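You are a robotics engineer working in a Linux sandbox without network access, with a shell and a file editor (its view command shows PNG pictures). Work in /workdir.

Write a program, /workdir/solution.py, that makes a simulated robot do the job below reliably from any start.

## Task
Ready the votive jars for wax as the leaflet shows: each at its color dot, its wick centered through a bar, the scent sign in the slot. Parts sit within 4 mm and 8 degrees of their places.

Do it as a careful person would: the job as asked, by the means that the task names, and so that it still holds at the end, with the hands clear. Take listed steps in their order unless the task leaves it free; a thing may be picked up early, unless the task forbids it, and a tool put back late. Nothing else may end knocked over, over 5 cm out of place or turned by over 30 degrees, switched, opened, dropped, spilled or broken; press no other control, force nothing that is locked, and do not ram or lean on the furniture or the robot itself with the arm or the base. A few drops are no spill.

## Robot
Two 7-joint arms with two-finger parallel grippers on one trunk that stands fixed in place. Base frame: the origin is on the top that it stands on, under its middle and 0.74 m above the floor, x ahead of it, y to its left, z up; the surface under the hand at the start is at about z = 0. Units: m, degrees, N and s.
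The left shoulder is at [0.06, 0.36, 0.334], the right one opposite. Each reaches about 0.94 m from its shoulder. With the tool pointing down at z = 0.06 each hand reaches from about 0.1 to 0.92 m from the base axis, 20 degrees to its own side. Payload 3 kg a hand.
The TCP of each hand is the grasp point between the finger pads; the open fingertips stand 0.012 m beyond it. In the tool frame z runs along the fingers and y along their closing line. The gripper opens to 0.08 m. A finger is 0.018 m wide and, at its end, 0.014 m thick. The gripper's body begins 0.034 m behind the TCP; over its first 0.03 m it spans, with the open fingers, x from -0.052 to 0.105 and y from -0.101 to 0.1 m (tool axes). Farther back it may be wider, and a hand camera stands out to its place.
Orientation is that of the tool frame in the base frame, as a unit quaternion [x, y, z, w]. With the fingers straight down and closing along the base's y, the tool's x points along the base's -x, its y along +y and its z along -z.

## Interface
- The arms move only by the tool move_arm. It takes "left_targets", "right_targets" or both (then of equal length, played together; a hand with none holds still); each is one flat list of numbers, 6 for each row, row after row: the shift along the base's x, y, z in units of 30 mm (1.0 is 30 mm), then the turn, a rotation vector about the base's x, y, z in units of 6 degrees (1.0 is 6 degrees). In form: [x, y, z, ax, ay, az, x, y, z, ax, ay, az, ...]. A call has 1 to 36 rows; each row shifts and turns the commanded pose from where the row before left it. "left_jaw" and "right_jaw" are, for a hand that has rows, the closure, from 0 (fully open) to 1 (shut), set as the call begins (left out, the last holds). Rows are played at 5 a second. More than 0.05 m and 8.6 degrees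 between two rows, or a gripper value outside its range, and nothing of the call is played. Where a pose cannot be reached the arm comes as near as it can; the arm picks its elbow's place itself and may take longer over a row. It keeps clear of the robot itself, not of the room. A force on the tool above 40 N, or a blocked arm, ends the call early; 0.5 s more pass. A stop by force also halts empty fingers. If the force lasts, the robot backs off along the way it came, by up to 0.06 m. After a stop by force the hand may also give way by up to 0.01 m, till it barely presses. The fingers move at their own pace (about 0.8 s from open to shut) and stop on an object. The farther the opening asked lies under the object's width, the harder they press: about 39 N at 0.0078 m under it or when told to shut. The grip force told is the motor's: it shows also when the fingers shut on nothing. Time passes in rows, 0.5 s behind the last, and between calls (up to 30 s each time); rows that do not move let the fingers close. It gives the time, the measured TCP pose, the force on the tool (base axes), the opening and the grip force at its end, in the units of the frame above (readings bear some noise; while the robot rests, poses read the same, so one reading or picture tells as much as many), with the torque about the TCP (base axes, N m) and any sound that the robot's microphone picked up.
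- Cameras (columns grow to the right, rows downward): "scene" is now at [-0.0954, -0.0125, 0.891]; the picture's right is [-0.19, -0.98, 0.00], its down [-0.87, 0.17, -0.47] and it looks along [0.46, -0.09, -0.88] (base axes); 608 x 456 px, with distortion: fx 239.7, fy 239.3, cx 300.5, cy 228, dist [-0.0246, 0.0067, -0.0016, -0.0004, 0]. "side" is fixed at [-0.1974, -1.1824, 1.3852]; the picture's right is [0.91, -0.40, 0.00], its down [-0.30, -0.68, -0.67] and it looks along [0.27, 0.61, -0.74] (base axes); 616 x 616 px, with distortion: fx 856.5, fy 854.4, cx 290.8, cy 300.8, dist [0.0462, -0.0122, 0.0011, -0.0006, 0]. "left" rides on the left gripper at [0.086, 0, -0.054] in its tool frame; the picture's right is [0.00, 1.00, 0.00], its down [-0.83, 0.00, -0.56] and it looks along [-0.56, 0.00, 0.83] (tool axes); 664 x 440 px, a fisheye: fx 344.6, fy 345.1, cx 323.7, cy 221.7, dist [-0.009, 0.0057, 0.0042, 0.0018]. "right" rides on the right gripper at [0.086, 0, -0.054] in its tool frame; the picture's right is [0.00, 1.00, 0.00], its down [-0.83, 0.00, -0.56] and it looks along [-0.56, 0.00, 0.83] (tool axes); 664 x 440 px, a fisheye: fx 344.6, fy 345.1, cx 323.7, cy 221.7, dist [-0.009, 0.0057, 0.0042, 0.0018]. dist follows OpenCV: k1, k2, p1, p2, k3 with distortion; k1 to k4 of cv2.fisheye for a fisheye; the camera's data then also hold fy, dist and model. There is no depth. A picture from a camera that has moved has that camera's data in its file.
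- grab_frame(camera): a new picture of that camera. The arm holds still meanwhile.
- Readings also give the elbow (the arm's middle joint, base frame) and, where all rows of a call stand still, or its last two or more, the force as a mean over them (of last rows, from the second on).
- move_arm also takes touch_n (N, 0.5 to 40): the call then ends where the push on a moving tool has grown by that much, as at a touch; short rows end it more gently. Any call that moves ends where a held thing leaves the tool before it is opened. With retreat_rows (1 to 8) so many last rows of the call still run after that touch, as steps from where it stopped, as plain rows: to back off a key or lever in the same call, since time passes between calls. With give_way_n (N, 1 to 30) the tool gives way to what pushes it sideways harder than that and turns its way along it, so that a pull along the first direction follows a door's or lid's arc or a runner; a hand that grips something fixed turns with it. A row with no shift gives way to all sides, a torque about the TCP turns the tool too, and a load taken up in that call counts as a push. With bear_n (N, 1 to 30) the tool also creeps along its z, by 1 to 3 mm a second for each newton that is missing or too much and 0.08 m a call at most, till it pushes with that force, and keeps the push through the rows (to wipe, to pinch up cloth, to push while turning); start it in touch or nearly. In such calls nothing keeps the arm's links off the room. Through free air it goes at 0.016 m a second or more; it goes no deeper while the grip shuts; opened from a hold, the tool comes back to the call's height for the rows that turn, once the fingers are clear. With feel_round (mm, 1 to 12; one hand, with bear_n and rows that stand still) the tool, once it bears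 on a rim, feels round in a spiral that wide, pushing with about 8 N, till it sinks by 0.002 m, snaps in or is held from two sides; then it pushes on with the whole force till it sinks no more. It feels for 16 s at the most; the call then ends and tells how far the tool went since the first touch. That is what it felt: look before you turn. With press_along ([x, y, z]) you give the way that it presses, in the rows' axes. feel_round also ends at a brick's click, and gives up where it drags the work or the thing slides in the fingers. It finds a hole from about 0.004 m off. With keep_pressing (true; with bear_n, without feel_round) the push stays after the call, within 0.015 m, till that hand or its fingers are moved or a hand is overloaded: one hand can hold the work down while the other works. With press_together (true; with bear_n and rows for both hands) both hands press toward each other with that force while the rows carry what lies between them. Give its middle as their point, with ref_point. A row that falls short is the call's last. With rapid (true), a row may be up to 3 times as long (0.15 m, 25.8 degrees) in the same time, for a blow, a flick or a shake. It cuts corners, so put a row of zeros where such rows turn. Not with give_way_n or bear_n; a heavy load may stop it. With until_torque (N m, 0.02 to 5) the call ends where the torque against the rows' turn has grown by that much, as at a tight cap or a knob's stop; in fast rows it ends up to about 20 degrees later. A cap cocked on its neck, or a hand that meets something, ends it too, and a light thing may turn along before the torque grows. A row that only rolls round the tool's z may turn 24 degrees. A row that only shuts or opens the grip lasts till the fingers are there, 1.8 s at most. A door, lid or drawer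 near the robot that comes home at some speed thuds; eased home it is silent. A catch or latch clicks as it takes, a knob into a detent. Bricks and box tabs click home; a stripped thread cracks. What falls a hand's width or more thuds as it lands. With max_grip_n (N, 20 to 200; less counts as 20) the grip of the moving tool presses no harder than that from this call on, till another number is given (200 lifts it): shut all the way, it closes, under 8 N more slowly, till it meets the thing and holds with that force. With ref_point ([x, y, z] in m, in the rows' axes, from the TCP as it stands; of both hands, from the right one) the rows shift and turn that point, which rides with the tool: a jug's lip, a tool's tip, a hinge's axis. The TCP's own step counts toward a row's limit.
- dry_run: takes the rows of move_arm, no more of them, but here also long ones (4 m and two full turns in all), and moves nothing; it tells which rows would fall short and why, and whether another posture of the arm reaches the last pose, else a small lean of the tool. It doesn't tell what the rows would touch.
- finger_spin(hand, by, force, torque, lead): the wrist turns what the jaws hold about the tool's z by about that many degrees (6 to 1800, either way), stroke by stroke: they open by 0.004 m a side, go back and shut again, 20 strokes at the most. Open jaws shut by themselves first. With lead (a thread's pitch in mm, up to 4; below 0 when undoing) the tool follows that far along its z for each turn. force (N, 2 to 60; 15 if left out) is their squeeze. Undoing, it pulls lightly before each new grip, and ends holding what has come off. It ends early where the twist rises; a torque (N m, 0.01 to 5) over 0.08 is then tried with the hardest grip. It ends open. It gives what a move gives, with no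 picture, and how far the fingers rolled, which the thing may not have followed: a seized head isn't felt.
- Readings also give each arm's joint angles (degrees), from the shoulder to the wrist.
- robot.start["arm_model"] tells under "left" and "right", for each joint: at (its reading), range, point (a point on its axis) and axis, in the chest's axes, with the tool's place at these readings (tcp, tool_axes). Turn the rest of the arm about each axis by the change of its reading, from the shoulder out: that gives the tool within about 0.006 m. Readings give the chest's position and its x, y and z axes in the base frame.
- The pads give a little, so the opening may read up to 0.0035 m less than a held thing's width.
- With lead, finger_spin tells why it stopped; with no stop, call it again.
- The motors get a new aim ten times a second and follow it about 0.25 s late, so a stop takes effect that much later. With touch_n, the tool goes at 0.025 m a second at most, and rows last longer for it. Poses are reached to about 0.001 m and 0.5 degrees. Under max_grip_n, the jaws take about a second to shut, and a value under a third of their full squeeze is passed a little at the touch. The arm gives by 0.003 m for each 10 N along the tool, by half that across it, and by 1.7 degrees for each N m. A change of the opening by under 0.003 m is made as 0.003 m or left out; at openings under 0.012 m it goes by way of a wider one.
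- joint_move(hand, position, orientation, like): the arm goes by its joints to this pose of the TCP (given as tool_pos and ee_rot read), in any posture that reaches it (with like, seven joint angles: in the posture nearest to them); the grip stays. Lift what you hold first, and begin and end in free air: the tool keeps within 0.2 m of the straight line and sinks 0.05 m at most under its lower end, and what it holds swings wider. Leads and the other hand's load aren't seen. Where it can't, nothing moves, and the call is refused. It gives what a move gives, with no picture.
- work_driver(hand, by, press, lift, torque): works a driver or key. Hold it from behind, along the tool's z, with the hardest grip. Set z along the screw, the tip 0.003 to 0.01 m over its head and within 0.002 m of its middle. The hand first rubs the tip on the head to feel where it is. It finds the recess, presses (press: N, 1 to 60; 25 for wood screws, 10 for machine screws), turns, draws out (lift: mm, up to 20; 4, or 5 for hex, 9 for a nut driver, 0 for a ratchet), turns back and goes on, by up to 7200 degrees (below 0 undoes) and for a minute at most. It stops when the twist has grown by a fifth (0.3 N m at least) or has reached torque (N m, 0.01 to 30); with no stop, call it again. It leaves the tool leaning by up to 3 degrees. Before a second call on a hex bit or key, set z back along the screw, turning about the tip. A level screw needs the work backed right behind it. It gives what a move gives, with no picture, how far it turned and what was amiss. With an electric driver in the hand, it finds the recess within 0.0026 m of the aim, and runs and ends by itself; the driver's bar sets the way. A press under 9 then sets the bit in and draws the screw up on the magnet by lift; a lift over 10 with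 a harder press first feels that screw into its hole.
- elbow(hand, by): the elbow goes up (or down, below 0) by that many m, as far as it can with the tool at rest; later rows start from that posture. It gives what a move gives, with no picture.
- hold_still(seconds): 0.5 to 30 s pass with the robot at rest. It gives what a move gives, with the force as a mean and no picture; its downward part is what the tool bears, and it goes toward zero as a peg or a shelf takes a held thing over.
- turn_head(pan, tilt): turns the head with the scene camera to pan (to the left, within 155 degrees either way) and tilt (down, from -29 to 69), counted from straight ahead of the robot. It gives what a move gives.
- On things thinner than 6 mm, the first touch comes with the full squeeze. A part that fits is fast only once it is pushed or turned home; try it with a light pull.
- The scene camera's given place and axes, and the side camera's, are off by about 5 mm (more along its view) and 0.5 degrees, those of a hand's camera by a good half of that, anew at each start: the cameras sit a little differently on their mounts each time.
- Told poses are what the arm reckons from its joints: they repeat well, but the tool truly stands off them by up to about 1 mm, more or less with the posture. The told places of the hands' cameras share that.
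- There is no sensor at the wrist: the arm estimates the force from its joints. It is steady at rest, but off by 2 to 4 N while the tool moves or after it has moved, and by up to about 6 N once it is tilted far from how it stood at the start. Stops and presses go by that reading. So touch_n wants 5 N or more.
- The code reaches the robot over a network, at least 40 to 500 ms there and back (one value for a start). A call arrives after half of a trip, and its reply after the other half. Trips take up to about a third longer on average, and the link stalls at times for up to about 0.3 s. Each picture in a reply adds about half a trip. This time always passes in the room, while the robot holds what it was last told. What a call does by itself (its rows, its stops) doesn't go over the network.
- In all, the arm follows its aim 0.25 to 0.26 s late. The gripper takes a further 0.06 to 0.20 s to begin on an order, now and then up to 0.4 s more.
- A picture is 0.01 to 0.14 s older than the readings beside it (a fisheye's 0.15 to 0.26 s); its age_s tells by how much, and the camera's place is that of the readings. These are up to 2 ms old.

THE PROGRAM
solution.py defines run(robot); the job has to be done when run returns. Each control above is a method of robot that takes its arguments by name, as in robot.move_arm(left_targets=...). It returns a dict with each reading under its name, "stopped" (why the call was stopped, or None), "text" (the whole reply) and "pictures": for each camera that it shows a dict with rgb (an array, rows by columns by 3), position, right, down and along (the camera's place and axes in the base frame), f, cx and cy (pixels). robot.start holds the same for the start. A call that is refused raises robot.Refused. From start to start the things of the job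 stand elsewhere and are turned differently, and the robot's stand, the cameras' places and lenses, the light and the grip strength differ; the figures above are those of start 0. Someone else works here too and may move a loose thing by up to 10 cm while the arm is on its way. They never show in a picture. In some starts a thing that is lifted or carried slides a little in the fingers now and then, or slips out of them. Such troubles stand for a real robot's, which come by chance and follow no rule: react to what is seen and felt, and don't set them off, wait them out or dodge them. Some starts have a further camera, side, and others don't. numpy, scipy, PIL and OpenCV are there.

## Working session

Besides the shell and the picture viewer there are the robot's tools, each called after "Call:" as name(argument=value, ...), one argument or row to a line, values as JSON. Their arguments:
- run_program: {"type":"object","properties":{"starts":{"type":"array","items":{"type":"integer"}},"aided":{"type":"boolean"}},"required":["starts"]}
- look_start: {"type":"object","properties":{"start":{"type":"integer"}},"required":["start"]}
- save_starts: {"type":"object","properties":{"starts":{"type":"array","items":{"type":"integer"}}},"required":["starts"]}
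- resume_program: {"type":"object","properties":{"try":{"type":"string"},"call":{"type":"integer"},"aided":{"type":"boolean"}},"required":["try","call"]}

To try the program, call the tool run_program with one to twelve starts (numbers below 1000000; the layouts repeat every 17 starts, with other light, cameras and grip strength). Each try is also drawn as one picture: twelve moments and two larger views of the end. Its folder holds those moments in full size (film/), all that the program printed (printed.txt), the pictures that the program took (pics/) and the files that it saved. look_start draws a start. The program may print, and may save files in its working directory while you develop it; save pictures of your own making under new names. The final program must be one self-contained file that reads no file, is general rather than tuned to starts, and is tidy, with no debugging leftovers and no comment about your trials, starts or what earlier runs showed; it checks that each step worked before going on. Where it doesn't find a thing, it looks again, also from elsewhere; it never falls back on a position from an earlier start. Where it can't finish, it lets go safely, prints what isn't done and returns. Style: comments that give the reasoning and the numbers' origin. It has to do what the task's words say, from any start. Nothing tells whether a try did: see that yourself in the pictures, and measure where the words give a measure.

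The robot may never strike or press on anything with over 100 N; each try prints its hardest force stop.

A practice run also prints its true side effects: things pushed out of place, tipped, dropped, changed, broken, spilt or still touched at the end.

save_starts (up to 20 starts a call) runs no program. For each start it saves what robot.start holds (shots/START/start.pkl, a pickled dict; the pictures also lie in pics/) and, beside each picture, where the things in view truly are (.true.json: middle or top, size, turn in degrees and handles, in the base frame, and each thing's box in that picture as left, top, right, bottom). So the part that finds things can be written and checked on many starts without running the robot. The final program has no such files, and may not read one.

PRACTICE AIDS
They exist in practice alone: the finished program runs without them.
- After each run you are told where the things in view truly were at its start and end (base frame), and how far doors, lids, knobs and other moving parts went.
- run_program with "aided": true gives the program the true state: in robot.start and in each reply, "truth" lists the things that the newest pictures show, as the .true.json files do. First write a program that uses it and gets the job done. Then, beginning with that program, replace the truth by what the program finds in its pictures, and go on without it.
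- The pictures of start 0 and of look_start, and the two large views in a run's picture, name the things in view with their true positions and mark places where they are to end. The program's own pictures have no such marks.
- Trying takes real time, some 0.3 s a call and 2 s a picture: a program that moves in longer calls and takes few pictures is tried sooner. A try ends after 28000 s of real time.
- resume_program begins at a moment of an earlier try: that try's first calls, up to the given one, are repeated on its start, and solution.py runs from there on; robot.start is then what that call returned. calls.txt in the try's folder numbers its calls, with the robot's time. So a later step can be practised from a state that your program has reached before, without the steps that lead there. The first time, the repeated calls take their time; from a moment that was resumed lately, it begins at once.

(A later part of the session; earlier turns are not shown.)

```bash
cd /workdir; cat src/40_vision.py
```

```text
# ----------------------------------------------------------------------------
# Seeing. A thing is first sought by its colour, then its outline is fitted to edges.
# ----------------------------------------------------------------------------

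def camera_pose(picture):
    left, _, right = np.linalg.svd(np.array([picture[k] for k in ("right", "down", "along")]).T)
    return pose_of(picture["position"], left @ right)


def ramp(values, low, high):
    return np.clip((values - low) / (high - low), 0, 1)


def colour_maps(image):
    """How much each pixel looks like each material, in a picture where the tray is white.

    Hues are shares of the brightness, so shade changes little. Measured (red, yellow):
    table (0.10, 0.05), bars (0.07, 0.09), amber (0.20, 0.18), green (-0.26, 0.19),
    blue (-0.10, -0.28); the table has a third of the tray's brightness.
    """
    total = image.sum(2) + 0.05
    red, yellow = (image[..., 0] - image[..., 1]) / total, (image[..., 1] - image[..., 2]) / total
    warm, bright = red + yellow, total / 3
    maps = {"amber": ramp(warm, 0.22, 0.30) * ramp(yellow, 0.09, 0.13) * ramp(red, 0.11, 0.15),
            "green": ramp(-red, 0.04, 0.10) * ramp(yellow, 0.0, 0.05) * ramp(-warm, -0.14, -0.08),
            "blue": ramp(-yellow, 0.05, 0.13) * ramp(-warm, 0.10, 0.18),
            "tan": (ramp(yellow - 0.6 * red, 0.012, 0.04) * ramp(red, 0.02, 0.045)
                    * ramp(-red, -0.17, -0.13) * ramp(bright, 0.2, 0.35)),
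            "cream": ramp(-np.hypot(red, yellow), -0.10, -0.06) * ramp(bright, 0.48, 0.62),
            "dark": (ramp(-np.hypot(red + 0.015, yellow + 0.025), -0.09, -0.05)
                     * ramp(-bright, -0.46, -0.36)),
            "olive": ramp(-red, 0.01, 0.04) * ramp(yellow, 0.11, 0.16) * ramp(warm, 0.03, 0.08)}
    # A thin wick is told from the table's sheen by being lighter than what lies round it.
    around = cv2.medianBlur(np.clip(image[..., 2] * 160, 0, 255).astype(np.uint8), 61) / 160
    maps["pale"] = (ramp(-np.hypot(red, yellow), -0.14, -0.09)
                    * ramp(image[..., 2] - np.minimum(around, 0.45), 0.08, 0.2))
    maps["dot"] = np.maximum.reduce([maps[colour] for colour in COLOURS])
    return {name: values.astype(np.float32) for name, values in maps.items()}


def sample(image, pixels):
    flat = np.asarray(pixels, np.float32).reshape(-1, 2)
    rows = np.pad(flat, ((0, -len(flat) % 256 or 256), (0, 0))).reshape(-1, 256, 2)
    values = cv2.remap(image, rows, None, cv2.INTER_LINEAR, borderMode=cv2.BORDER_REPLICATE)
    return values.reshape(-1, *image.shape[2:])[:len(flat)].reshape(pixels.shape[:-1]
                                                                    + image.shape[2:])


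def silhouette(outline, eyes):
    """Which edge points show from which eye, and their outward directions across the view."""
    rays = outline[:, POINT] - eyes[:, None]
    facing = [(rays * outline[:, face]).sum(2) < 0 for face in (FACE, OTHER_FACE)]
    # An edge that runs toward the eye crowds all its points into a few pixels.
    crosswise = np.abs((unit(rays) * outline[:, TANGENT]).sum(2)) < 0.95
    eye, edge = np.nonzero((facing[0] != facing[1]) & crosswise)
    outward = unit(np.cross(outline[edge, TANGENT], rays[eye, edge]))
    return eye, edge, outward * np.sign((outward * outline[edge, OUTWARD]).sum(1))[:, None]


class Camera:
    """What is learnt about a hand's camera during the job."""

    def __init__(self):
        self.mount_error = np.eye(4)    # from the told pose to the true one
        self.white = None               # the tray's colour in its pictures


class View:
    """One fisheye picture, with the robot's solids as they stood when it was taken."""

    def __init__(self, picture, camera, screens):
        self.picture, self.camera, self.screens = picture, camera, screens
        self.told = camera_pose(picture)
        self.focal = np.array([picture["f"], picture["fy"]])
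        self.centre = np.array([picture["cx"], picture["cy"]])
        self.size = np.array(picture["rgb"].shape[1::-1])
        # The lens as a table from the angle off the axis to the radius in the picture.
        self.angles = np.linspace(0, 1.4, 700)
        self.radii = self.angles * np.polyval([*picture["dist"][::-1], 1], self.angles ** 2)
        self.grid = np.stack(np.meshgrid(*[np.arange(0, n, 4) for n in self.size]), -1)
        self.free = ~self.covered(screens)
        rgb = picture["rgb"].astype(np.float32)
        if camera.white is None:
            camera.white = self._tray_colour(rgb)
        self.image = cv2.GaussianBlur(rgb / camera.white, (0, 0), 0.7)
        self.maps = colour_maps(self.image)

    def _tray_colour(self, rgb):
        """Tray and leaflet are the lightest things on the table."""
        points = self.on_level(self.grid, 0)
        colours = rgb[::4, ::4][self.free & within_table(points) & (np.abs(points[..., 1]) < 0.45)]
        lightness = colours.min(1)
        return np.median(colours[lightness > 0.9 * np.percentile(lightness, 96)], 0)

    @property
    def pose(self):
        return self.told @ self.camera.mount_error

    def to_pixels(self, local):
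        side = np.hypot(local[..., 0], local[..., 1]) + 1e-12
        radius = np.interp(np.arctan2(side, local[..., 2]), self.angles, self.radii)
        return self.centre + self.focal * local[..., :2] * (radius / side)[..., None]

    def to_rays(self, pixels):
        offsets = (pixels - self.centre) / self.focal
        angle = np.interp(norm(offsets), self.radii, self.angles)[..., None]
        return np.concatenate([unit(offsets) * np.sin(angle), np.cos(angle)], -1)

    def project(self, points):
        return self.to_pixels(apply(inverse(self.pose), points))

    def on_level(self, pixels, z):
        pose = self.pose
        rays = self.to_rays(pixels) @ pose[:3, :3].T
        return pose[:3, 3] + rays * ((z - pose[2, 3]) / np.minimum(rays[..., 2:], -1e-3))

    def inside(self, pixels, margin=4):
        # The picture's corners lie outside the lens's circle.
        return (((pixels > margin) & (pixels < self.size - 1 - margin)).all(-1)
                & (norm((pixels - self.centre) / self.focal) < 1.08))

    def hidden(self, points, solids):
        return hidden_from(self.pose[:3, 3], points, solids)

    def covered(self, solids):
        """Every fourth pixel: whether one of the solids stands before the table there."""
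        points = self.on_level(self.grid, 0).reshape(-1, 3)
        return self.hidden(points, solids).reshape(self.grid.shape[:2])

    def find_edges(self, shape, pose, reach, solids):
        """Seeks the picture's edge within reach (pixels) of each visible point of the outline."""
        relative = inverse(self.pose) @ pose
        _, edge, outward = silhouette(shape.outline, inverse(relative)[None, :3, 3])
        outline = shape.outline[edge]
        pixels = self.to_pixels(apply(relative, outline[:, POINT]))
        own = placed(shape.solids, pose, -0.0006)
        seen = self.inside(pixels) & ~self.hidden(apply(pose, outline[:, POINT]),
                                                  self.screens + solids + own)
        outline, outward, pixels = outline[seen], outward[seen], pixels[seen]
        across = unit(self.to_pixels(apply(relative, outline[:, POINT] + 1e-4 * outward)) - pixels)
        offsets = np.arange(-reach - 3, reach + 3.1, 0.5)
        line = pixels[:, None] + offsets[:, None] * across[:, None]
        sideways = across[:, None, ::-1] * (1.2, -1.2)
        profile = sum(sample(self.image, line + i * sideways) for i in (-1, 0, 1)) / 3
        likeness = sample(self.maps[shape.colour], line)
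        # Slope and colour step at each offset within reach, and one more on either side.
        slope = norm(profile[:, 7:-3] - profile[:, 3:-7])
        inner = np.maximum.reduce([likeness[:, i:i - 10] for i in (0, 2, 4)])
        step = (inner - likeness[:, 10:])[:, 1:-1]
        before, here, after = slope[:, :-2], slope[:, 1:-1], slope[:, 2:]
        offsets = offsets[6:-6]
        # The grain of the pictures makes slopes up to about 0.03.
        merit = ((here >= before) & (here > after) & (here > 0.03)) * here / (here + 0.06)
        merit = merit * np.clip(0.5 + step * (outline[:, INSET, 2:] > 0), 0.05, None)
        best = (merit * np.exp(-(offsets / reach) ** 2)).argmax(1)
        pick = np.arange(len(best)), best
        offset = offsets[best] + 0.25 * (before - after)[pick] / np.minimum(
            (before - 2 * here + after)[pick], -1e-9).clip(None, -1e-9)
        found = merit[pick] > 0.05
        rays = self.to_rays(pixels + offset[:, None] * across)
        normals = unit(np.cross(outline[:, TANGENT] @ relative[:3, :3].T, rays))
        inner, outer = [sample(self.maps[shape.colour], self.to_pixels(apply(
            relative, outline[:, POINT] + outward * by))) for by in (-outline[:, INSET, 2:], 0.003)]
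        return Edges(outline[found, POINT], normals[found], offset[found], len(outline),
                     (inner - outer)[outline[:, INSET, 2] > 0])


class Patches:
    """Where a view shows a colour, apart from what the robot and the known solids cover."""

    def __init__(self, view, colour, solids):
        self.view, self.likeness = view, view.maps[colour]
        self.free = (view.free & ~view.covered(placed(solids, np.eye(4), 0.002))).astype(np.float32)
        # The blurred rim of a known thing must not pass for a thin one.
        clear = cv2.resize(self.free, None, fx=4, fy=4)[1:, 1:] > 0.99
        self.unclaimed = self.likeness * np.pad(clear, ((0, 1), (0, 1)))[:view.size[1], :view.size[0]]
        self._grown = {}

    def shows(self, pixels):
        return self.view.inside(pixels) & (sample(self.free, pixels / 4) > 0.9)

    def grown(self, radius):
        if radius not in self._grown:
            disc = cv2.getStructuringElement(cv2.MORPH_ELLIPSE, (2 * radius + 1,) * 2)
            self._grown[radius] = cv2.dilate(self.unclaimed, disc)
        return self._grown[radius]

    def match(self, shape, poses, slack):
        """For each pose, the summed step of colour across the outline, and the points seen.

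        With slack, the outline may be off by about that much.
        """
        outline, view = shape.outline[shape.outline[:, INSET, 2] > 0][::3], self.view
        relative = inverse(view.pose) @ poses
        eyes = -np.einsum("nji,nj->ni", relative[:, :3, :3], relative[:, :3, 3])
        which, edge, outward = silhouette(outline, eyes)
        points = np.einsum("nij,nj->ni", relative[which, :3, :3], outline[edge, POINT])
        points += relative[which, :3, 3]
        outward = np.einsum("nij,nj->ni", relative[which, :3, :3], outward)
        inner = view.to_pixels(points - outward * outline[edge, INSET, 2:])
        outer = view.to_pixels(points + outward * (0.002 + slack))
        grow = round(view.focal[0] * slack / np.median(norm(relative[:, :3, 3])))
        seen = self.shows(outer)
        step = (sample(self.grown(grow), inner) - sample(self.likeness, outer)) * seen
        return np.bincount(which, step, len(poses)), np.bincount(which, seen, len(poses))


# Points of a shape, the planes through the camera in which the picture shows them, how far
# (pixels) from where they were expected, how many were sought, and the steps of colour there.
Edges = collections.namedtuple("Edges", "points normals offsets sought steps")
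# A fitted pose, the share of its visible outline that lies on edges, the mean step of
# colour across it, and how many points of it were visible.
Fit = collections.namedtuple("Fit", "pose sharp colour points")


def within_table(points):
    """The part of the table that the arms can work on."""
    return (points[..., 0] > -0.03) & (points[..., 0] < 0.72) & (np.abs(points[..., 1]) < 0.85)


def fit_outline(shape, pose, views, solids, slack, frame=None, reaches=(5, 3, 2, 2), camera=None):
    """Least squares of the outline against the views' edges.

    slack holds what is expected of the pose's error: three shifts (m) and three turns
    (degrees) in the given frame. With camera, that camera's mount is fitted too.
    """
    frame = shift(*apply(pose, shape.middle)) if frame is None else frame
    # The mount is told to about 4 mm and half a degree.
    spread = np.r_[slack[:3], np.radians(slack[3:]), [0.004] * 3, np.radians([0.5] * 3)]
    count = 12 if camera else 6
    total = np.zeros(12)
    if camera:
        total[6:] = np.r_[camera.mount_error[:3, 3],
                          Rotation.from_matrix(camera.mount_error[:3, :3]).as_rotvec()]
    for reach in reaches:
        found = [view.find_edges(shape, pose, reach, solids) for view in views]
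        for _ in range(3):
            matrix, vector = np.diag(spread ** -2.0), -total / spread ** 2
            for view, edges in zip(views, found):
                local = apply(inverse(view.pose) @ pose, edges.points)
                normals = edges.normals * (view.focal[0] / norm(local))[:, None]
                misses = (normals * local).sum(1)
                to_frame = inverse(frame) @ view.pose
                turned = normals @ to_frame[:3, :3].T
                slopes = np.hstack([turned, np.cross(apply(to_frame, local), turned),
                                    -normals, -np.cross(local, normals)])
                slopes[:, 6:] *= view.camera is camera
                # Neighbouring edge points err together, so each counts as good to a pixel.
                weights = 1 / (1 + (misses / (0.3 * reach)) ** 2)
                matrix += slopes.T @ (slopes * weights[:, None])
                vector -= slopes.T @ (misses * weights)
            step = np.linalg.solve(matrix[:count, :count], vector[:count])
            total[:count] += step
            pose = frame @ nudge(step) @ inverse(frame) @ pose
            if camera:
                camera.mount_error = nudge(total[6:])
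    return rate(shape, pose, views, solids)


def rate(shape, pose, views, solids):
    found = [view.find_edges(shape, pose, 2, solids) for view in views]
    sought = sum(edges.sought for edges in found)
    sharp = sum((np.abs(edges.offsets) < 1.2).sum() for edges in found) / max(sought, 1)
    steps = np.concatenate([edges.steps for edges in found])
    return Fit(pose, sharp, steps.sum() / max(len(steps), 1), sought)


def colour_scores(shape, poses, patches, slack):
    steps, counts = np.hstack([np.sum([each.match(shape, part, slack) for each in patches], 0)
                               for part in np.array_split(poses, 1 + len(poses) // 3000)])
    # A pose that shows little should not win by a few lucky points.
    return steps / (counts + 3 + 3 * len(patches))


def climb(shape, poses, patches, slack, frame=None, crowd=150):
    """The best match in colour near the given poses, by ever closer random trials."""
    random = np.random.default_rng(0)
    for scale in (1, 0.6, 0.35, 0.2, 0.1):
        trials = poses[random.integers(len(poses), size=crowd)]
        steps = random.normal(size=(crowd, 6)) * slack * scale
        nudges = np.tile(np.eye(4), (crowd, 1, 1))
        nudges[:, :3, :3] = Rotation.from_rotvec(steps[:, 3:], degrees=True).as_matrix()
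        nudges[:, :3, 3] = steps[:, :3]
        about = shift(*apply(poses[0], shape.middle)) if frame is None else frame
        trials = np.concatenate([poses, about @ nudges @ inverse(about) @ trials])
        scores = colour_scores(shape, trials, patches, min(0.006, max(slack[:3]) * scale / 2))
        poses = trials[np.argsort(-scores)[:6]]
    return poses[0]


def quality(fit):
    """A thing in plain view gets 1.0 to 1.4, an outline laid at random about 0.5."""
    return fit.sharp + fit.colour / 2


def evidence(fit):
    """Grows with the length of outline explained."""
    return fit.points * (quality(fit) - 0.5)


def is_sure(fit):
    """Before the cream tray, glass and wicks make hardly any step of colour."""
    return fit.points >= 15 and max(quality(fit), fit.sharp) > 0.76


def likeliest(expected, other):
    """The expected fit, unless the other one is clearly better and shows about as much."""
    better = quality(other) > quality(expected) + 0.1 and other.points > 0.6 * expected.points
    return other if better else expected


def follow(shape, pose, views, solids, slack, frame=None):
    """Fits a shape that is expected near a pose."""
    slack = np.array(slack, float)
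    patches = [Patches(view, shape.colour, []) for view in views]
    return likeliest(*(fit_outline(shape, start, views, solids, slack, frame, (8, 5, 3, 2))
                       for start in (pose, climb(shape, pose[None], patches, slack, frame))))


def flat_slack(shape, pose, shift_by, turn_by):
    """The slack of a thing that lies on a level top, whose height the arm tells to 1 mm."""
    stands = shape.is_round and abs(pose[2, 2]) > 0.9
    return np.array([shift_by, shift_by, 0.0007, 0.1, 0.1, 0.01 if stands else turn_by])


def candidates_at_rest(shape, rest, patches, level, area):
    """Poses of a shape in one of its rests, wherever the views show the colour of its spot."""
    spot, places = rest.spot + level * UP, []
    for each in patches:
        view = each.view
        width = 1 + round(view.focal[0] * shape.spot_size / (view.pose[2, 3] - spot[2]))
        small = cv2.morphologyEx(each.unclaimed, cv2.MORPH_TOPHAT, np.ones((width, width)))
        places.append(view.on_level(np.argwhere(small > 0.5)[:, ::-1], spot[2]))
    places, cell = np.vstack(places), max(0.005, shape.spot_size / 10)
    places = np.unique((places[area(places), :2] / cell).round(), axis=0) * cell
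    places, votes = np.c_[places, np.full(len(places), spot[2])], 0
    # Most of the views that show a place have to show the colour there.
    for each in patches:
        pixels = each.view.project(places)
        votes += each.shows(pixels) * (sample(each.grown(4), pixels) - 0.5)
    spun = np.array([turn("z", yaw) @ shift(-spot[0], -spot[1], level) @ rest.pose
                     for yaw in range(0, rest.period or 1, 15)])
    poses = np.repeat(spun[None], (votes > 0).sum(), 0)
    poses[:, :, :2, 3] += places[votes > 0, None, :2]
    return poses.reshape(-1, 4, 4)


def settled(shape, flat, views, solids):
    """The level fit, unless it is poor, the thing touches another, and a leaning fit is better."""
    if flat.sharp > 0.8 or clearance(flat.pose[None], shape.solids, solids, 0.01)[0] > 0.006:
        return flat
    about, fits = shift(*apply(flat.pose, shape.middle)), []
    for tilt in [np.eye(4)] + [shift(z=0.002) @ turn(axis, angle)
                               for axis in "xy" for angle in (-10, 10)]:
        fits.append(fit_outline(shape, about @ tilt @ inverse(about) @ flat.pose, views, solids,
                                np.array([0.003] * 3 + [6, 6, 3]), reaches=(8, 5, 3, 2)))
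    return likeliest(flat, max(fits, key=quality))


def best_fit_near(shape, poses, rests, scores, patches, solids):
    """Tries each way of lying among the poses, the usual one first, and each end for end."""
    views, fits = [each.view for each in patches], []
    reach = max(0.004, shape.spot_size / 15)
    for index in range(len(shape.rests)):
        own = np.where(rests == index, scores, -1)
        best = [poses[i] for i in np.argsort(-own)[:12] if own[i] > 0.5 * scores.max()]
        trials = []
        for pose in best[:1] + [pose for pose in best if apart(pose, best[0])[1] > 60][:1]:
            slack = flat_slack(shape, pose, reach, 8)
            trials.append(fit_outline(shape, climb(shape, pose[None], patches, slack, crowd=60),
                                      views, solids, slack))
        if trials:
            fit = max(trials, key=evidence)
            may_lean = shape.grips and quality(fit) > 0.6
            fits.append(settled(shape, fit, views, solids) if may_lean else fit)
    return functools.reduce(likeliest, fits)


def search(shape, views, solids, count=1, level=0.0, area=within_table):
    """Up to count fits of a shape at rest on a level top, apart from the known solids."""
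    spots = [Patches(view, shape.spot_colour, solids) for view in views]
    groups = [candidates_at_rest(shape, rest, spots, level, area) for rest in shape.rests]
    rests = np.repeat(np.arange(len(groups)), [len(group) for group in groups])
    poses, plain, doubtful, scores = np.concatenate(groups), [], [], None
    for _ in range(count + 3):
        if scores is None and len(poses):
            patches = [Patches(view, shape.colour, solids) for view in views]
            scores = colour_scores(shape, poses, patches, max(0.004, shape.spot_size / 20))
            poses, rests, scores = (values[scores > 0.2] for values in (poses, rests, scores))
        if not len(poses):
            break
        # Poses that overlap the best one are rivals for the same patch of colour.
        frames = poses @ shape.solids[0].pose
        best = frames[scores.argmax()]
        near = clearance(poses, shape.solids[:1], placed(shape.solids[:1], poses[scores.argmax()]),
                         0.02) < 0.012
        keep = ~near | (norm((frames - best)[:, :3, 3]) > 0.02)
        fit = best_fit_near(shape, poses[near], rests[near], scores[near], patches, solids)
        poses, rests, scores = poses[keep], rests[keep], scores[keep]
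        if quality(fit) > 1:
            # What it covers is spoken for, so the other poses are scored anew.
            plain.append(fit)
            solids, scores = solids + placed(shape.solids, fit.pose), None
        elif is_sure(fit) and fit.colour > 0.1:
            doubtful.append(fit)
    # A doubtful fit counts only if it has a place and a colour of its own.
    found = sorted(plain, key=evidence, reverse=True)
    for fit in sorted(doubtful, key=evidence, reverse=True):
        patches = [Patches(view, shape.colour, solids) for view in views]
        if colour_scores(shape, fit.pose[None], patches, 0.002)[0] > 0.2 and all(
                clearance(fit.pose[None], shape.solids, placed(shape.solids, other.pose), 0.01)[0]
                > -0.001 for other in found):
            found.append(fit)
            solids = solids + placed(shape.solids, fit.pose)
    return found[:count]
```

```bash
cd /workdir; cat src/50_arm.py src/60_bench.py
```

```text
# ----------------------------------------------------------------------------
# Moving an arm
# ----------------------------------------------------------------------------

class Trouble(Exception):
    """A step did not work; the message tells what was seen or felt."""


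class NoWay(Trouble):
    """No free way was found, and nothing has moved."""


TRAVEL_GAP = 0.016      # kept from everything in free air: pose errors and cut corners
ROW_LENGTH, ROW_TURN = 0.04, 8.0        # a row may have 0.05 m and 8.6 degrees
HOVER = 0.05            # this far back from a grip, the fingertips are clear of the thing
SHIFT_UNIT, TURN_UNIT, MOST_ROWS = 0.03, 6.0, 36


def rows_between(poses):
    shifts = np.diff(poses[:, :3, 3], axis=0) / SHIFT_UNIT
    turns = Rotation.from_matrix(poses[1:, :3, :3] @ poses[:-1, :3, :3].transpose(0, 2, 1))
    return np.hstack([shifts, turns.as_rotvec(degrees=True) / TURN_UNIT])


def straight(start, goal, step):
    """Poses on the straight line, both ends included."""
    distance, angle = apart(start, goal)
    shares = np.linspace(0, 1, 1 + max(1, math.ceil(max(distance / step, angle / ROW_TURN))))
    spin = Rotation.from_matrix(goal[:3, :3] @ start[:3, :3].T).as_rotvec()
    poses = np.tile(start, (len(shares), 1, 1))
    poses[:, :3, :3] = Rotation.from_rotvec(np.outer(shares, spin)).as_matrix() @ start[:3, :3]
    poses[:, :3, 3] += np.outer(shares, goal[:3, 3] - start[:3, 3])
    return poses


class Arm:
    def __init__(self, bench, hand):
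        self.bench, self.hand = bench, hand
        start = bench.robot.start
        told = start["arm_model"][hand]
        self.model = ArmModel(told, start["chest position"])
        self.pose = pose_of(self.model.chest + told["tcp"],
                            Rotation.from_matrix(np.array(told["tool_axes"]).T).as_matrix())
        self.mount = inverse(self.pose) @ camera_pose(start["pictures"][hand])
        self.camera = Camera()
        self.load, self.grip = None, None   # what is held, and its pose in the tool frame
        self.width = 0.0
        self.way_out = None                 # from among things, the pose in free air
        self.at_rest = True
        self.parked_solids = []

    def reading(self, name):
        return self.bench.readings[f"{self.hand}_{name}"]

    @property
    def opening(self):
        return self.reading("opening")

    def holds(self):
        """The pads give a little, and empty fingers read about 0."""
        return max(self.width - 0.0035, 0.001) < self.opening < self.width + 0.002

    def own_solids(self):
        links = self.model.links(self.reading("joint angles"))
        return links + placed(HAND_BODY + fingers(self.opening), self.pose)

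    def carried(self):
        load = placed(self.load.shape.solids, self.grip) if self.load else []
        return HAND_BODY + fingers(self.opening) + load

    def judge(self, poses, carried, obstacles, enough=0.03):
        """Ease and least gap of arm, hand and load at each pose."""
        ease, gaps = self.model.room(poses, obstacles, enough)
        hand = clearance(poses, carried, obstacles + self.model.pedestal, enough)
        return ease, np.minimum(gaps, hand)

    def grade(self, poses, opening, obstacles, rise):
        """What it costs to work at each pose: infinite where it can't be done.

        An empty hand comes and goes along its fingers; a load goes straight up or down by rise.
        """
        # Fingers at most 65 degrees from straight down, closing nearly level.
        costs = np.where((poses[:, 2, 2] < -0.42) & (np.abs(poses[:, 2, 1]) < 0.3), 0, np.inf)
        for up, back in ((0, 0), (0, HOVER), (rise, 0), (0, HOVER / 2), (rise / 2, 0)):
            index = np.flatnonzero(np.isfinite(costs))
            if not len(index):
                break
            trial = shift(z=up) @ poses[index] @ shift(z=-back)
            ease, gaps = self.judge(trial, HAND_BODY, obstacles, 0.02)
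            tips = clearance(trial, fingers(opening), obstacles, 0.005)
            cost = 1.5 * (1 - ease) ** 2 + 2.5 * (1 - gaps / 0.02) ** 2 + (1 - tips / 0.005) ** 2 / 2
            cost[(ease < 0.05) | (gaps < 0.003) | (tips < 0.0007)] = np.inf
            costs[index] = np.maximum(costs[index], cost)
        return costs

    # Ways are planned in (radius, azimuth, height, yaw against the azimuth, pitch, roll)
    # about the shoulder. A line in these goes round the pedestal and winds no joint up.

    def _polar(self, pose):
        x, y, z, yaw, pitch, roll = states_of(pose)[0]
        offset = (x, y) - self.model.shoulder[:2]
        return np.array([norm(offset), heading(offset), z, wrap(yaw - heading(offset)), pitch, roll])

    def _poses(self, polar):
        radius, azimuth, z, yaw, pitch, roll = np.atleast_2d(polar).T
        x = self.model.shoulder[0] + radius * np.cos(np.radians(azimuth))
        y = self.model.shoulder[1] + radius * np.sin(np.radians(azimuth))
        return tool_poses(np.stack([x, y, z, yaw + azimuth, pitch, roll], 1))

    @staticmethod
    def _extent(a, b):
        """Upper bounds of the tool's travel and turn between polar states."""
        step = b - a
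        arc = np.maximum(a[..., 0], b[..., 0]) * np.radians(step[..., 1])
        return (np.sqrt(step[..., 0] ** 2 + arc ** 2 + step[..., 2] ** 2),
                np.hypot(step[..., 1] + step[..., 3], step[..., 4]) + np.abs(step[..., 5]))

    def _leg(self, a, b, step, angle):
        travel, turning = self._extent(a, b)
        return self._poses(np.linspace(a, b, 1 + max(1, math.ceil(max(travel / step,
                                                                      turning / angle)))))

    def route(self, start, goal, carried, obstacles):
        """The shortest free chain of polar states over a few likely ones, or None."""
        ends = np.array([self._polar(start), self._polar(goal)])
        nodes = list(ends)
        for height in (0.07, 0.11, 0.15, 0.2, 0.27, 0.36, 0.46):
            for radius, azimuth, z, yaw, pitch, roll in ends:
                if height > z - 0.02:
                    nodes += [(radius, azimuth, height, yaw, pitch, roll),
                              (np.clip(radius, 0.36, 0.5), azimuth, height, yaw, pitch / 2, 0)]
            middle = ends.mean(0)
            nodes += [(radius, middle[1], height, middle[3], middle[4], 0)
                      for radius in (0.28, 0.38, 0.5)]
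        nodes = np.array(nodes, float)
        end_poses = self._poses(ends)
        end_ease, end_gaps = self.judge(end_poses, carried, obstacles)
        if end_ease[1] < 0 or end_gaps[1] < 0:
            return None

        def is_free(poses):
            # Either end may be tighter than free air; the demand grows away from it.
            away = norm(poses[:, None, :3, 3] - end_poses[:, :3, 3])
            ease, gaps = self.judge(poses, carried, obstacles, TRAVEL_GAP)
            return ((gaps >= np.minimum(TRAVEL_GAP, (end_gaps - 0.002 + away / 8).min(1)))
                    & (ease >= np.minimum(0.1, (end_ease - 0.1 + away).min(1))))

        nodes = np.vstack([ends, nodes[2:][is_free(self._poses(nodes[2:]))]])
        travel, turning = self._extent(nodes[:, None], nodes[None])
        costs = np.hypot(travel, turning * ROW_LENGTH / ROW_TURN / 2) + 0.02
        proven = set()
        for _ in range(120):
            totals, before = dijkstra(costs, indices=0, return_predecessors=True)
            if np.isinf(totals[1]):
                break
            chain = [1]
            while chain[0]:
                chain.insert(0, before[chain[0]])
            for leg in zip(chain, chain[1:]):
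                if leg not in proven and not is_free(self._leg(*nodes[list(leg)], 0.015, 6)).all():
                    costs[leg] = costs[leg[::-1]] = np.inf
                    break
                proven.add(leg)
            else:
                return nodes[chain]
        return None

    def reaches(self, poses):
        """Asks the robot whether it could follow these poses from where it stands."""
        keep = np.unique(np.linspace(0, len(poses) - 1, MOST_ROWS).round().astype(int))
        rows = rows_between(np.concatenate([[self.pose], poses[keep]]))
        reply = self.bench.robot.dry_run(**{f"{self.hand}_targets": rows.ravel().tolist()})
        return not any("fall short" in key for key in reply)

    def play(self, rows, **options):
        """Plays rows; returns why the robot stopped early, if it did."""
        stopped = None
        for first in range(0, len(rows), MOST_ROWS):
            part = np.ravel(rows[first:first + MOST_ROWS]).tolist()
            self.at_rest = False
            self.bench.readings = self.bench.robot.move_arm(**{f"{self.hand}_targets": part},
                                                            **options)
            self.pose = pose_of(self.reading("tool_pos"),
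                                Rotation.from_quat(self.reading("ee_rot")).as_matrix())
            stopped = self.bench.readings["stopped"]
            if stopped:
                break
        return stopped

    def slide(self, goal, step=0.02, **options):
        """Goes straight to a pose; returns why it stopped early, if it did."""
        return self.play(rows_between(straight(self.pose, goal, step)), **options)

    def come_out(self):
        if self.way_out is not None:
            self.slide(self.way_out, 0.012)
            self.way_out = None

    def travel(self, goal, opening=None):
        """Goes to a pose through free air, with the empty fingers going to an opening."""
        self.come_out()
        carried = self.carried() + (fingers(opening) if opening is not None else [])
        chain = self.route(self.pose, goal, carried, self.bench.obstacles(self))
        if chain is None:
            raise NoWay(f"the {self.hand} hand has no free way")
        # Each leg repeats the pose before it: that row of rest keeps the corner sharp.
        step = ROW_LENGTH * (0.7 if self.load else 1)
        poses = np.concatenate([self._leg(a, b, step, ROW_TURN) for a, b in zip(chain, chain[1:])])
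        if not self.reaches(poses[1:]):
            raise NoWay(f"the {self.hand} arm would fall short")
        options = {} if opening is None else {f"{self.hand}_jaw": 1 - opening / FULL_OPENING}
        stopped = self.play(rows_between(poses), **options)
        distance, angle = apart(self.pose, goal)
        if stopped or distance > 0.008 or angle > 3:
            raise Trouble(f"the {self.hand} hand ended {1000 * distance:.0f} mm and "
                          f"{angle:.0f} degrees off its goal ({stopped or 'no stop'})")

    def set_fingers(self, opening, **options):
        """The rows of rest cover the gripper's delay and its slow, force-limited closing."""
        options[f"{self.hand}_jaw"] = float(np.clip(1 - opening / FULL_OPENING, 0, 1))
        self.play(np.zeros((7 if opening == 0 else 3, 6)), **options)

    def look(self):
        """A picture at rest. It is up to 0.26 s old, and the arm as much behind its aim."""
        if not self.at_rest:
            self.bench.readings = self.bench.robot.hold_still(seconds=0.5)
            self.at_rest = True
        picture = self.bench.robot.grab_frame(camera=self.hand)["pictures"][self.hand]
        # The camera's place is told more finely than the tool's.
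        self.pose = camera_pose(picture) @ inverse(self.mount)
        other = self.bench.other(self)
        screens = placed(HAND_BODY[:3] + fingers(self.opening), self.pose, 0.001)
        screens += self.model.links(self.reading("joint angles"))
        screens += placed(other.own_solids(), np.eye(4), 0.002)
        screens += placed(self.model.pedestal + other.model.pedestal + HEAD_POST, np.eye(4), 0.006)
        return View(picture, self.camera, screens)

    def pose_to_see(self, point, distance, yaw, pitch):
        """The tool's pose that shows a point in the open upper part of the picture."""
        pose = tool_poses((0, 0, 0, yaw, pitch, 0))[0]
        seen = apply(pose @ self.mount, distance * unit(np.array([0, -0.1, 1])))
        return shift(*point - seen) @ pose

    @property
    def parking_pose(self):
        """High in front of the shoulder, so that the other arm passes below."""
        return tool_poses((*self.model.shoulder[:2] + (0.30, 0), 0.52, 0, 30, 0))[0]

    @property
    def is_parked(self):
        return apart(self.pose, self.parking_pose)[0] < 0.02

    def park(self):
        if not self.is_parked:
            self.travel(self.parking_pose)
        self.parked_solids = self.own_solids()


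# ----------------------------------------------------------------------------
# The bench: what is known about the things, and looking for them
# ----------------------------------------------------------------------------

class Thing:
    def __init__(self, shape, pose):
        self.shape, self.pose = shape, pose

    def solids(self, pad=0.0):
        return placed(self.shape.solids, self.pose, pad)

    @property
    def middle(self):
        return apply(self.pose, self.shape.middle)


# A pose of an arm's tool for looking at something, and the direction of that look.
Viewpoint = collections.namedtuple("Viewpoint", "merit arm pose ray")

TABLE = box((-2, 2), (-2, 2), (-1, 0))
# Until the table has been seen: no part is over 0.1 m high, and the leaflet not over 0.27 m.
ANY_PART, ANY_LEAFLET = box((-2, 2), (-2, 2), (-1, 0.12)), box((0.42, 2), (-2, 2), (-1, 0.28))
# The tray is screwed to the table, so the room is told from it: the wall, and a shelf on that.
BACK_WALL = [box((0.42, 2), (-2, 2), (-1, 2)), box((0.27, 2), (-2, 2), (0.76, 2))]
# The leaflet and the supplies stand behind the parts. One that isn't found keeps its side shut.
PROPS = {LEAFLET: box((0.1, 0.45), (-0.4, 0.4), (0, 0.28)),
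         WAX_BOX: box((0.26, 0.45), (0.3, 0.9), (0, 0.15)),
         TIN: box((0.29, 0.45), (-0.9, -0.3), (0, 0.12))}


class Bench:
    def __init__(self, robot):
        self.robot, self.readings = robot, robot.start
        self.arms = [Arm(self, hand) for hand in HANDS]
        self.things, self.unseen = [], [ANY_PART, ANY_LEAFLET]
        self.tray, self.lost, self.shut_off = None, [], []
        self.known_ys = [y for arm in self.arms for y in (arm.pose[1, 3], arm.model.shoulder[1])]

    def other(self, arm):
        return self.arms[1 - self.arms.index(arm)]

    def all(self, shape):
        return [thing for thing in self.things if thing.shape is shape]

    @contextlib.contextmanager
    def imagining(self, things):
        """For planning ahead: as if these were the things on the table."""
        real, self.things = self.things, things
        try:
            yield
        finally:
            self.things = real

    def solids(self, but=(), pad=0.0):
        return [solid for thing in self.things if thing not in but for solid in thing.solids(pad)]

    def surroundings(self, but=()):
        """Everything but the arms. The room beside the table is unknown, so the arms keep
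        within a hand's width and a bit of where things or the robot are known to stand."""
        sides = [box((-2, 2), (max(self.known_ys) + 0.21, 3), (-1, 2)),
                 box((-2, 2), (-3, min(self.known_ys) - 0.24), (-1, 2))]
        wall = placed(BACK_WALL, self.tray.pose if self.tray else shift(0.3))
        return ([TABLE] + wall + sides + self.unseen + self.shut_off
                + placed(HEAD_POST, np.eye(4), 0.008) + self.solids(but))

    def obstacles(self, arm, but=(), parked=False):
        """What an arm has to keep clear of, with the other arm as it stands or parked."""
        other = self.other(arm)
        links = other.parked_solids if parked else other.own_solids()
        return (self.surroundings([*but, arm.load]) + placed(links, np.eye(4), 0.012)
                + placed(other.model.pedestal, np.eye(4), 0.005))

    def look_from(self, arm, pose):
        """A view from that pose of the tool or a little above, or None where there is no way."""
        self.other(arm).park()
        for rise in (0, 0.06):
            with contextlib.suppress(NoWay):
                arm.travel(shift(z=rise) @ pose, 0.0)
                return arm.look()
        return None

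    def overview(self, arm, offset=0.0):
        """From 0.44 m a picture spans the table's middle, or one side's back, far or near part."""
        side = arm.model.shoulder[1]
        places = ((0.34, 0, 34), (0.34, 1.3 * side, -16), (0.36, 1.15 * side, 14), (0.33, side, 42))
        views = [self.look_from(arm, arm.pose_to_see((x, y - np.sign(side) * offset, 0.44), 0, 0, pitch))
                 for x, y, pitch in places]
        return [view for view in views if view]

    def clear_the_view(self):
        """Both hands go straight up, then to their parking places, the outer one first."""
        for arm in self.arms:
            arm.slide(shift(z=max(0, 0.32 - arm.pose[2, 3])) @ arm.pose)
        arms = sorted(self.arms, key=lambda arm: -abs(arm.pose[1, 3]))
        try:
            arms[0].park()
        except NoWay:
            arms.reverse()
            arms[0].park()
        arms[1].park()

    def find_tray(self, arm, views):
        for offset in (0.1, -0.1, None):
            fits = [fit for view in views for fit in search(TRAY, [view], [])]
            if fits or offset is None:
                break
            views = self.overview(arm, offset)
        if not fits:
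            raise Trouble("the tray was not found")
        self.tray = Thing(TRAY, max(fits, key=evidence).pose)
        self.things.append(self.tray)

    def calibrate(self, arm, views):
        """Finds how the camera truly sits on its hand, from views of the tray from all round."""
        middle = apply(self.tray.pose, (0, 0, TRAY_TOP))
        reach, inward = heading(middle - arm.model.shoulder), -np.sign(arm.model.shoulder[1])
        close = [self.look_from(arm, arm.pose_to_see(middle, 0.27, reach + inward * yaw, pitch))
                 for yaw, pitch in ((-60, 30), (0, 0), (60, 30), (120, 20))]
        views = views + [view for view in close if view]
        fit = fit_outline(TRAY, self.tray.pose, views, [], np.array([.01, .01, .0003, .05, .05, 3]),
                          reaches=(10, 7, 4, 3, 2, 2), camera=arm.camera)
        if fit.sharp < 0.7:
            raise Trouble(f"the {arm.hand} camera's views of the tray do not agree")
        self.tray.pose = shift(*fit.pose[:2, 3]) @ turn("z", heading(fit.pose[:3, 0]))
        return views

    def find_leaflet(self, views):
        """It stands behind the tray and faces the robot."""
        poses = np.array([self.tray.pose @ shift(x, y) @ turn("z", yaw)
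                          for x in np.arange(0.08, 0.3, 0.015) for y in np.arange(-0.24, 0.25, 0.03)
                          for yaw in range(-32, 33, 4)])
        patches = [Patches(view, LEAFLET.colour, self.solids()) for view in views]
        best = poses[np.argsort(-colour_scores(LEAFLET, poses, patches, 0.01))[:6]]
        slack = flat_slack(LEAFLET, best[0], 0.012, 3)
        fit = fit_outline(LEAFLET, climb(LEAFLET, best, patches, slack), views,
                          self.solids(), slack)
        if is_sure(fit):
            self.things.append(Thing(LEAFLET, fit.pose))
        return is_sure(fit)

    def find_supplies(self, views):
        for shape in (WAX_BOX, TIN):
            zone = PROPS[shape].at(self.tray.pose)
            fits = search(shape, views, self.solids(), area=lambda points: zone.distance(points) < 0.1)
            self.things += [Thing(shape, fit.pose) for fit in fits]
        self.shut_off = [zone.at(self.tray.pose) for shape, zone in PROPS.items()
                         if not self.all(shape)]

    def find_sign_in_block(self, views):
        """The sign's print faces the robot, as it is to do in the tray."""
        for block in self.all(BLOCK):
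            pose = block.pose @ shift(z=SIGN_IN_BLOCK) @ turn("z", 180 * (block.pose[0, 1] < 0))
            fit = fit_outline(SIGN, pose, views, self.solids(), np.array([1e-3] * 3 + [1, 1, 1]))
            if fit.sharp > 0.4 and fit.colour > 0.1:
                return [fit]
        return []

    def add_missing(self, views, stock):
        """Looks for as many of each shape as are missing; tells whether all are known now."""
        for shape, count in stock:
            missing = count - len(self.all(shape))
            if missing > 0:
                fits = self.find_sign_in_block(views) if shape is SIGN else []
                fits = fits or search(shape, views, self.solids() + self.shut_off, missing)
                self.things += [Thing(shape, fit.pose) for fit in fits]
                self.known_ys += [fit.pose[1, 3] for fit in fits if shape.grips]
        return all(len(self.all(shape)) >= count for shape, count in stock)

    def survey(self):
        self.clear_the_view()
        views, close = [], []
        for arm in self.arms[::-1]:
            own = self.overview(arm)
            if not self.tray:
                self.find_tray(arm, own)
            views += own
            if not self.all(LEAFLET) and self.find_leaflet(views):
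                self.unseen = [ANY_PART]
            close += self.calibrate(arm, own)[len(own):]
        for leaflet in self.all(LEAFLET):
            leaflet.pose = fit_outline(LEAFLET, leaflet.pose, views + close, self.tray.solids(),
                                       flat_slack(LEAFLET, leaflet.pose, 0.01, 2)).pose
        self.find_supplies(views)
        for offset in (0.12, -0.08):
            if self.add_missing(views, STOCK):
                break
            views = [view for arm in self.arms for view in self.overview(arm, offset)]
        self.unseen = []
        return views + close

    def screens_of(self, thing):
        """What can hide a thing. One that is in a jar shows through the jar's mouth."""
        around = [jar for jar in self.things if jar.shape in JARS.values() and jar is not thing
                  and min(jar.solids()[0].distance(solid.pose[:3, 3]) for solid in thing.solids()) < 0]
        return self.solids([thing] + around) + [
            solid for jar in around for solid in placed(JAR_WALL, jar.pose)]

    def viewpoints(self, thing, arms, parked=True):
        """Poses of these arms from which a thing would show: (share shown, arm, pose, ray)."""
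        points, screens = apply(thing.pose, thing.shape.outline[::3, POINT]), self.screens_of(thing)
        result = []
        for arm in arms:
            reach = heading(thing.middle - arm.model.shoulder)
            poses = np.array([arm.pose_to_see(thing.middle, distance, reach + yaw, pitch)
                              for distance in (0.24, 0.3, 0.37) for pitch in (-20, 0, 20, 40)
                              for yaw in range(-150, 151, 25)])
            obstacles = self.obstacles(arm, parked=parked)
            ease, gaps = arm.judge(poses, HAND_BODY + fingers(0), obstacles)
            before = screens + HEAD_POST + [solid for each in self.arms for solid in each.model.pedestal]
            if not parked:
                before += self.other(arm).own_solids()
            for pose, each in zip(poses[gaps > 0.02], ease[gaps > 0.02]):
                eye = (pose @ arm.mount)[:3, 3]
                if each > 0.2:
                    share = 1 - hidden_from(eye, points, before).mean()
                    merit = share - norm(eye - thing.middle) - 0.2 * (1 - each)
                    result.append(Viewpoint(merit, arm, pose, unit(thing.middle - eye)))
        return result

    def visit(self, viewpoints):
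        """A view from the first of the best few viewpoints that has a way, or None."""
        for point in sorted(viewpoints, key=lambda point: -point.merit)[:6]:
            with contextlib.suppress(NoWay):
                if not self.other(point.arm).load:
                    self.other(point.arm).park()
                point.arm.travel(point.pose, 0.0)
                return point.arm.look()
        return None

    def views_of(self, thing, count):
        """Views of a thing, or of where it was, from directions far apart."""
        viewpoints, views = self.viewpoints(thing, self.arms), []
        for _ in range(count):
            rays = [unit(thing.middle - view.pose[:3, 3]) for view in views]
            views.append(self.visit([point._replace(merit=(
                point.merit + min([angle_between(point.ray, ray) for ray in rays] + [50]) / 60
                - 0.3 * (not self.other(point.arm).is_parked)
                - 0.3 * apart(point.pose, point.arm.pose)[0])) for point in viewpoints]))
            views = [view for view in views if view]
        return views

    def side_view_of_load(self, arm):
        """The other hand's view of what an arm holds, as nearly along its closing line as may be."""
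        return self.visit([point._replace(merit=point.merit + abs(point.ray @ arm.pose[:3, 1]))
                           for point in self.viewpoints(arm.load, [self.other(arm)], parked=False)])

    def refit(self, thing, views):
        """Fits a thing anew where it should be; tells whether it is there."""
        shape, pose, solids = thing.shape, thing.pose, self.screens_of(thing)
        # What a view leaves open, such as a thin thing's distance, stays as it was known.
        fit = first = fit_outline(shape, pose, views, solids, flat_slack(shape, pose, 0.0015, 1.5),
                          reaches=(6, 4, 3, 2))
        if fit.sharp < 0.85:
            moved_fit = follow(shape, pose, views, solids, flat_slack(shape, pose, 0.005, 5))
            fit = settled(shape, likeliest(fit, moved_fit), views, solids)
        if is_sure(fit):
            thing.pose = shape.nearest(fit.pose, pose)
        note('refit', thing, first, '' if fit is first else fit, '' if is_sure(fit) else 'UNSURE')
        return is_sure(fit)

    def lose(self, thing):
        self.things.remove(thing)
        self.lost.append(thing)

    def check(self, things, views):
        """Refits the things that the views should show plainly; tells whether all are there."""
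        count = len(self.lost)
        for thing in things:
            near = [view for view in views if norm(thing.middle - view.pose[:3, 3]) < 0.4]
            if (near and rate(thing.shape, thing.pose, near, self.screens_of(thing)).points > 40
                    and not self.refit(thing, near)):
                self.lose(thing)
        return len(self.lost) == count

    def on_table(self):
        """The parts that stand or lie beside the tray."""
        return [thing for thing in self.things if thing.shape.grips
                and self.tray.solids()[0].distance(thing.middle * (1, 1, 0)) > 1e-6]

    def tray_shift(self, view):
        """How the tray stands in a close view, against where the survey has it."""
        fit = fit_outline(TRAY, self.tray.pose, [view], self.solids([self.tray]),
                          np.array([0.001, 0.001, 0.0005, 0.05, 0.05, 0.1]))
        note('tray', fit, np.round((fit.pose - self.tray.pose)[:3, 3] * 1000, 1))
        return fit.pose @ inverse(self.tray.pose) if fit.sharp > 0.5 else np.eye(4)

    def find_lost(self):
        """Looks for missing parts round where they were, then all over the table."""
        while self.lost:
            thing = self.lost.pop()
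            views = self.views_of(thing, 3)
            if not views:
                continue
            self.check([other for other in self.on_table()
                        if norm(other.middle - thing.middle) < 0.2], views)
            for each in [thing] + self.lost:
                if self.refit(each, views):
                    self.things.append(each)
            self.lost = [each for each in self.lost if each not in self.things]
            self.add_missing(views, STOCK)
        for offset in (0, 0.12, -0.08, None):
            if all(len(self.all(shape)) >= count for shape, count in STOCK):
                return
            if offset is not None:
                self.add_missing([view for arm in self.arms for view in self.overview(arm, offset)],
                                 STOCK)
        raise Trouble("not all parts were found")


STOCK = [*((jar, 1) for jar in JARS.values()), (BLOCK, 1), (SIGN, 1), (BAR, 3), (WICK, 3)]
```

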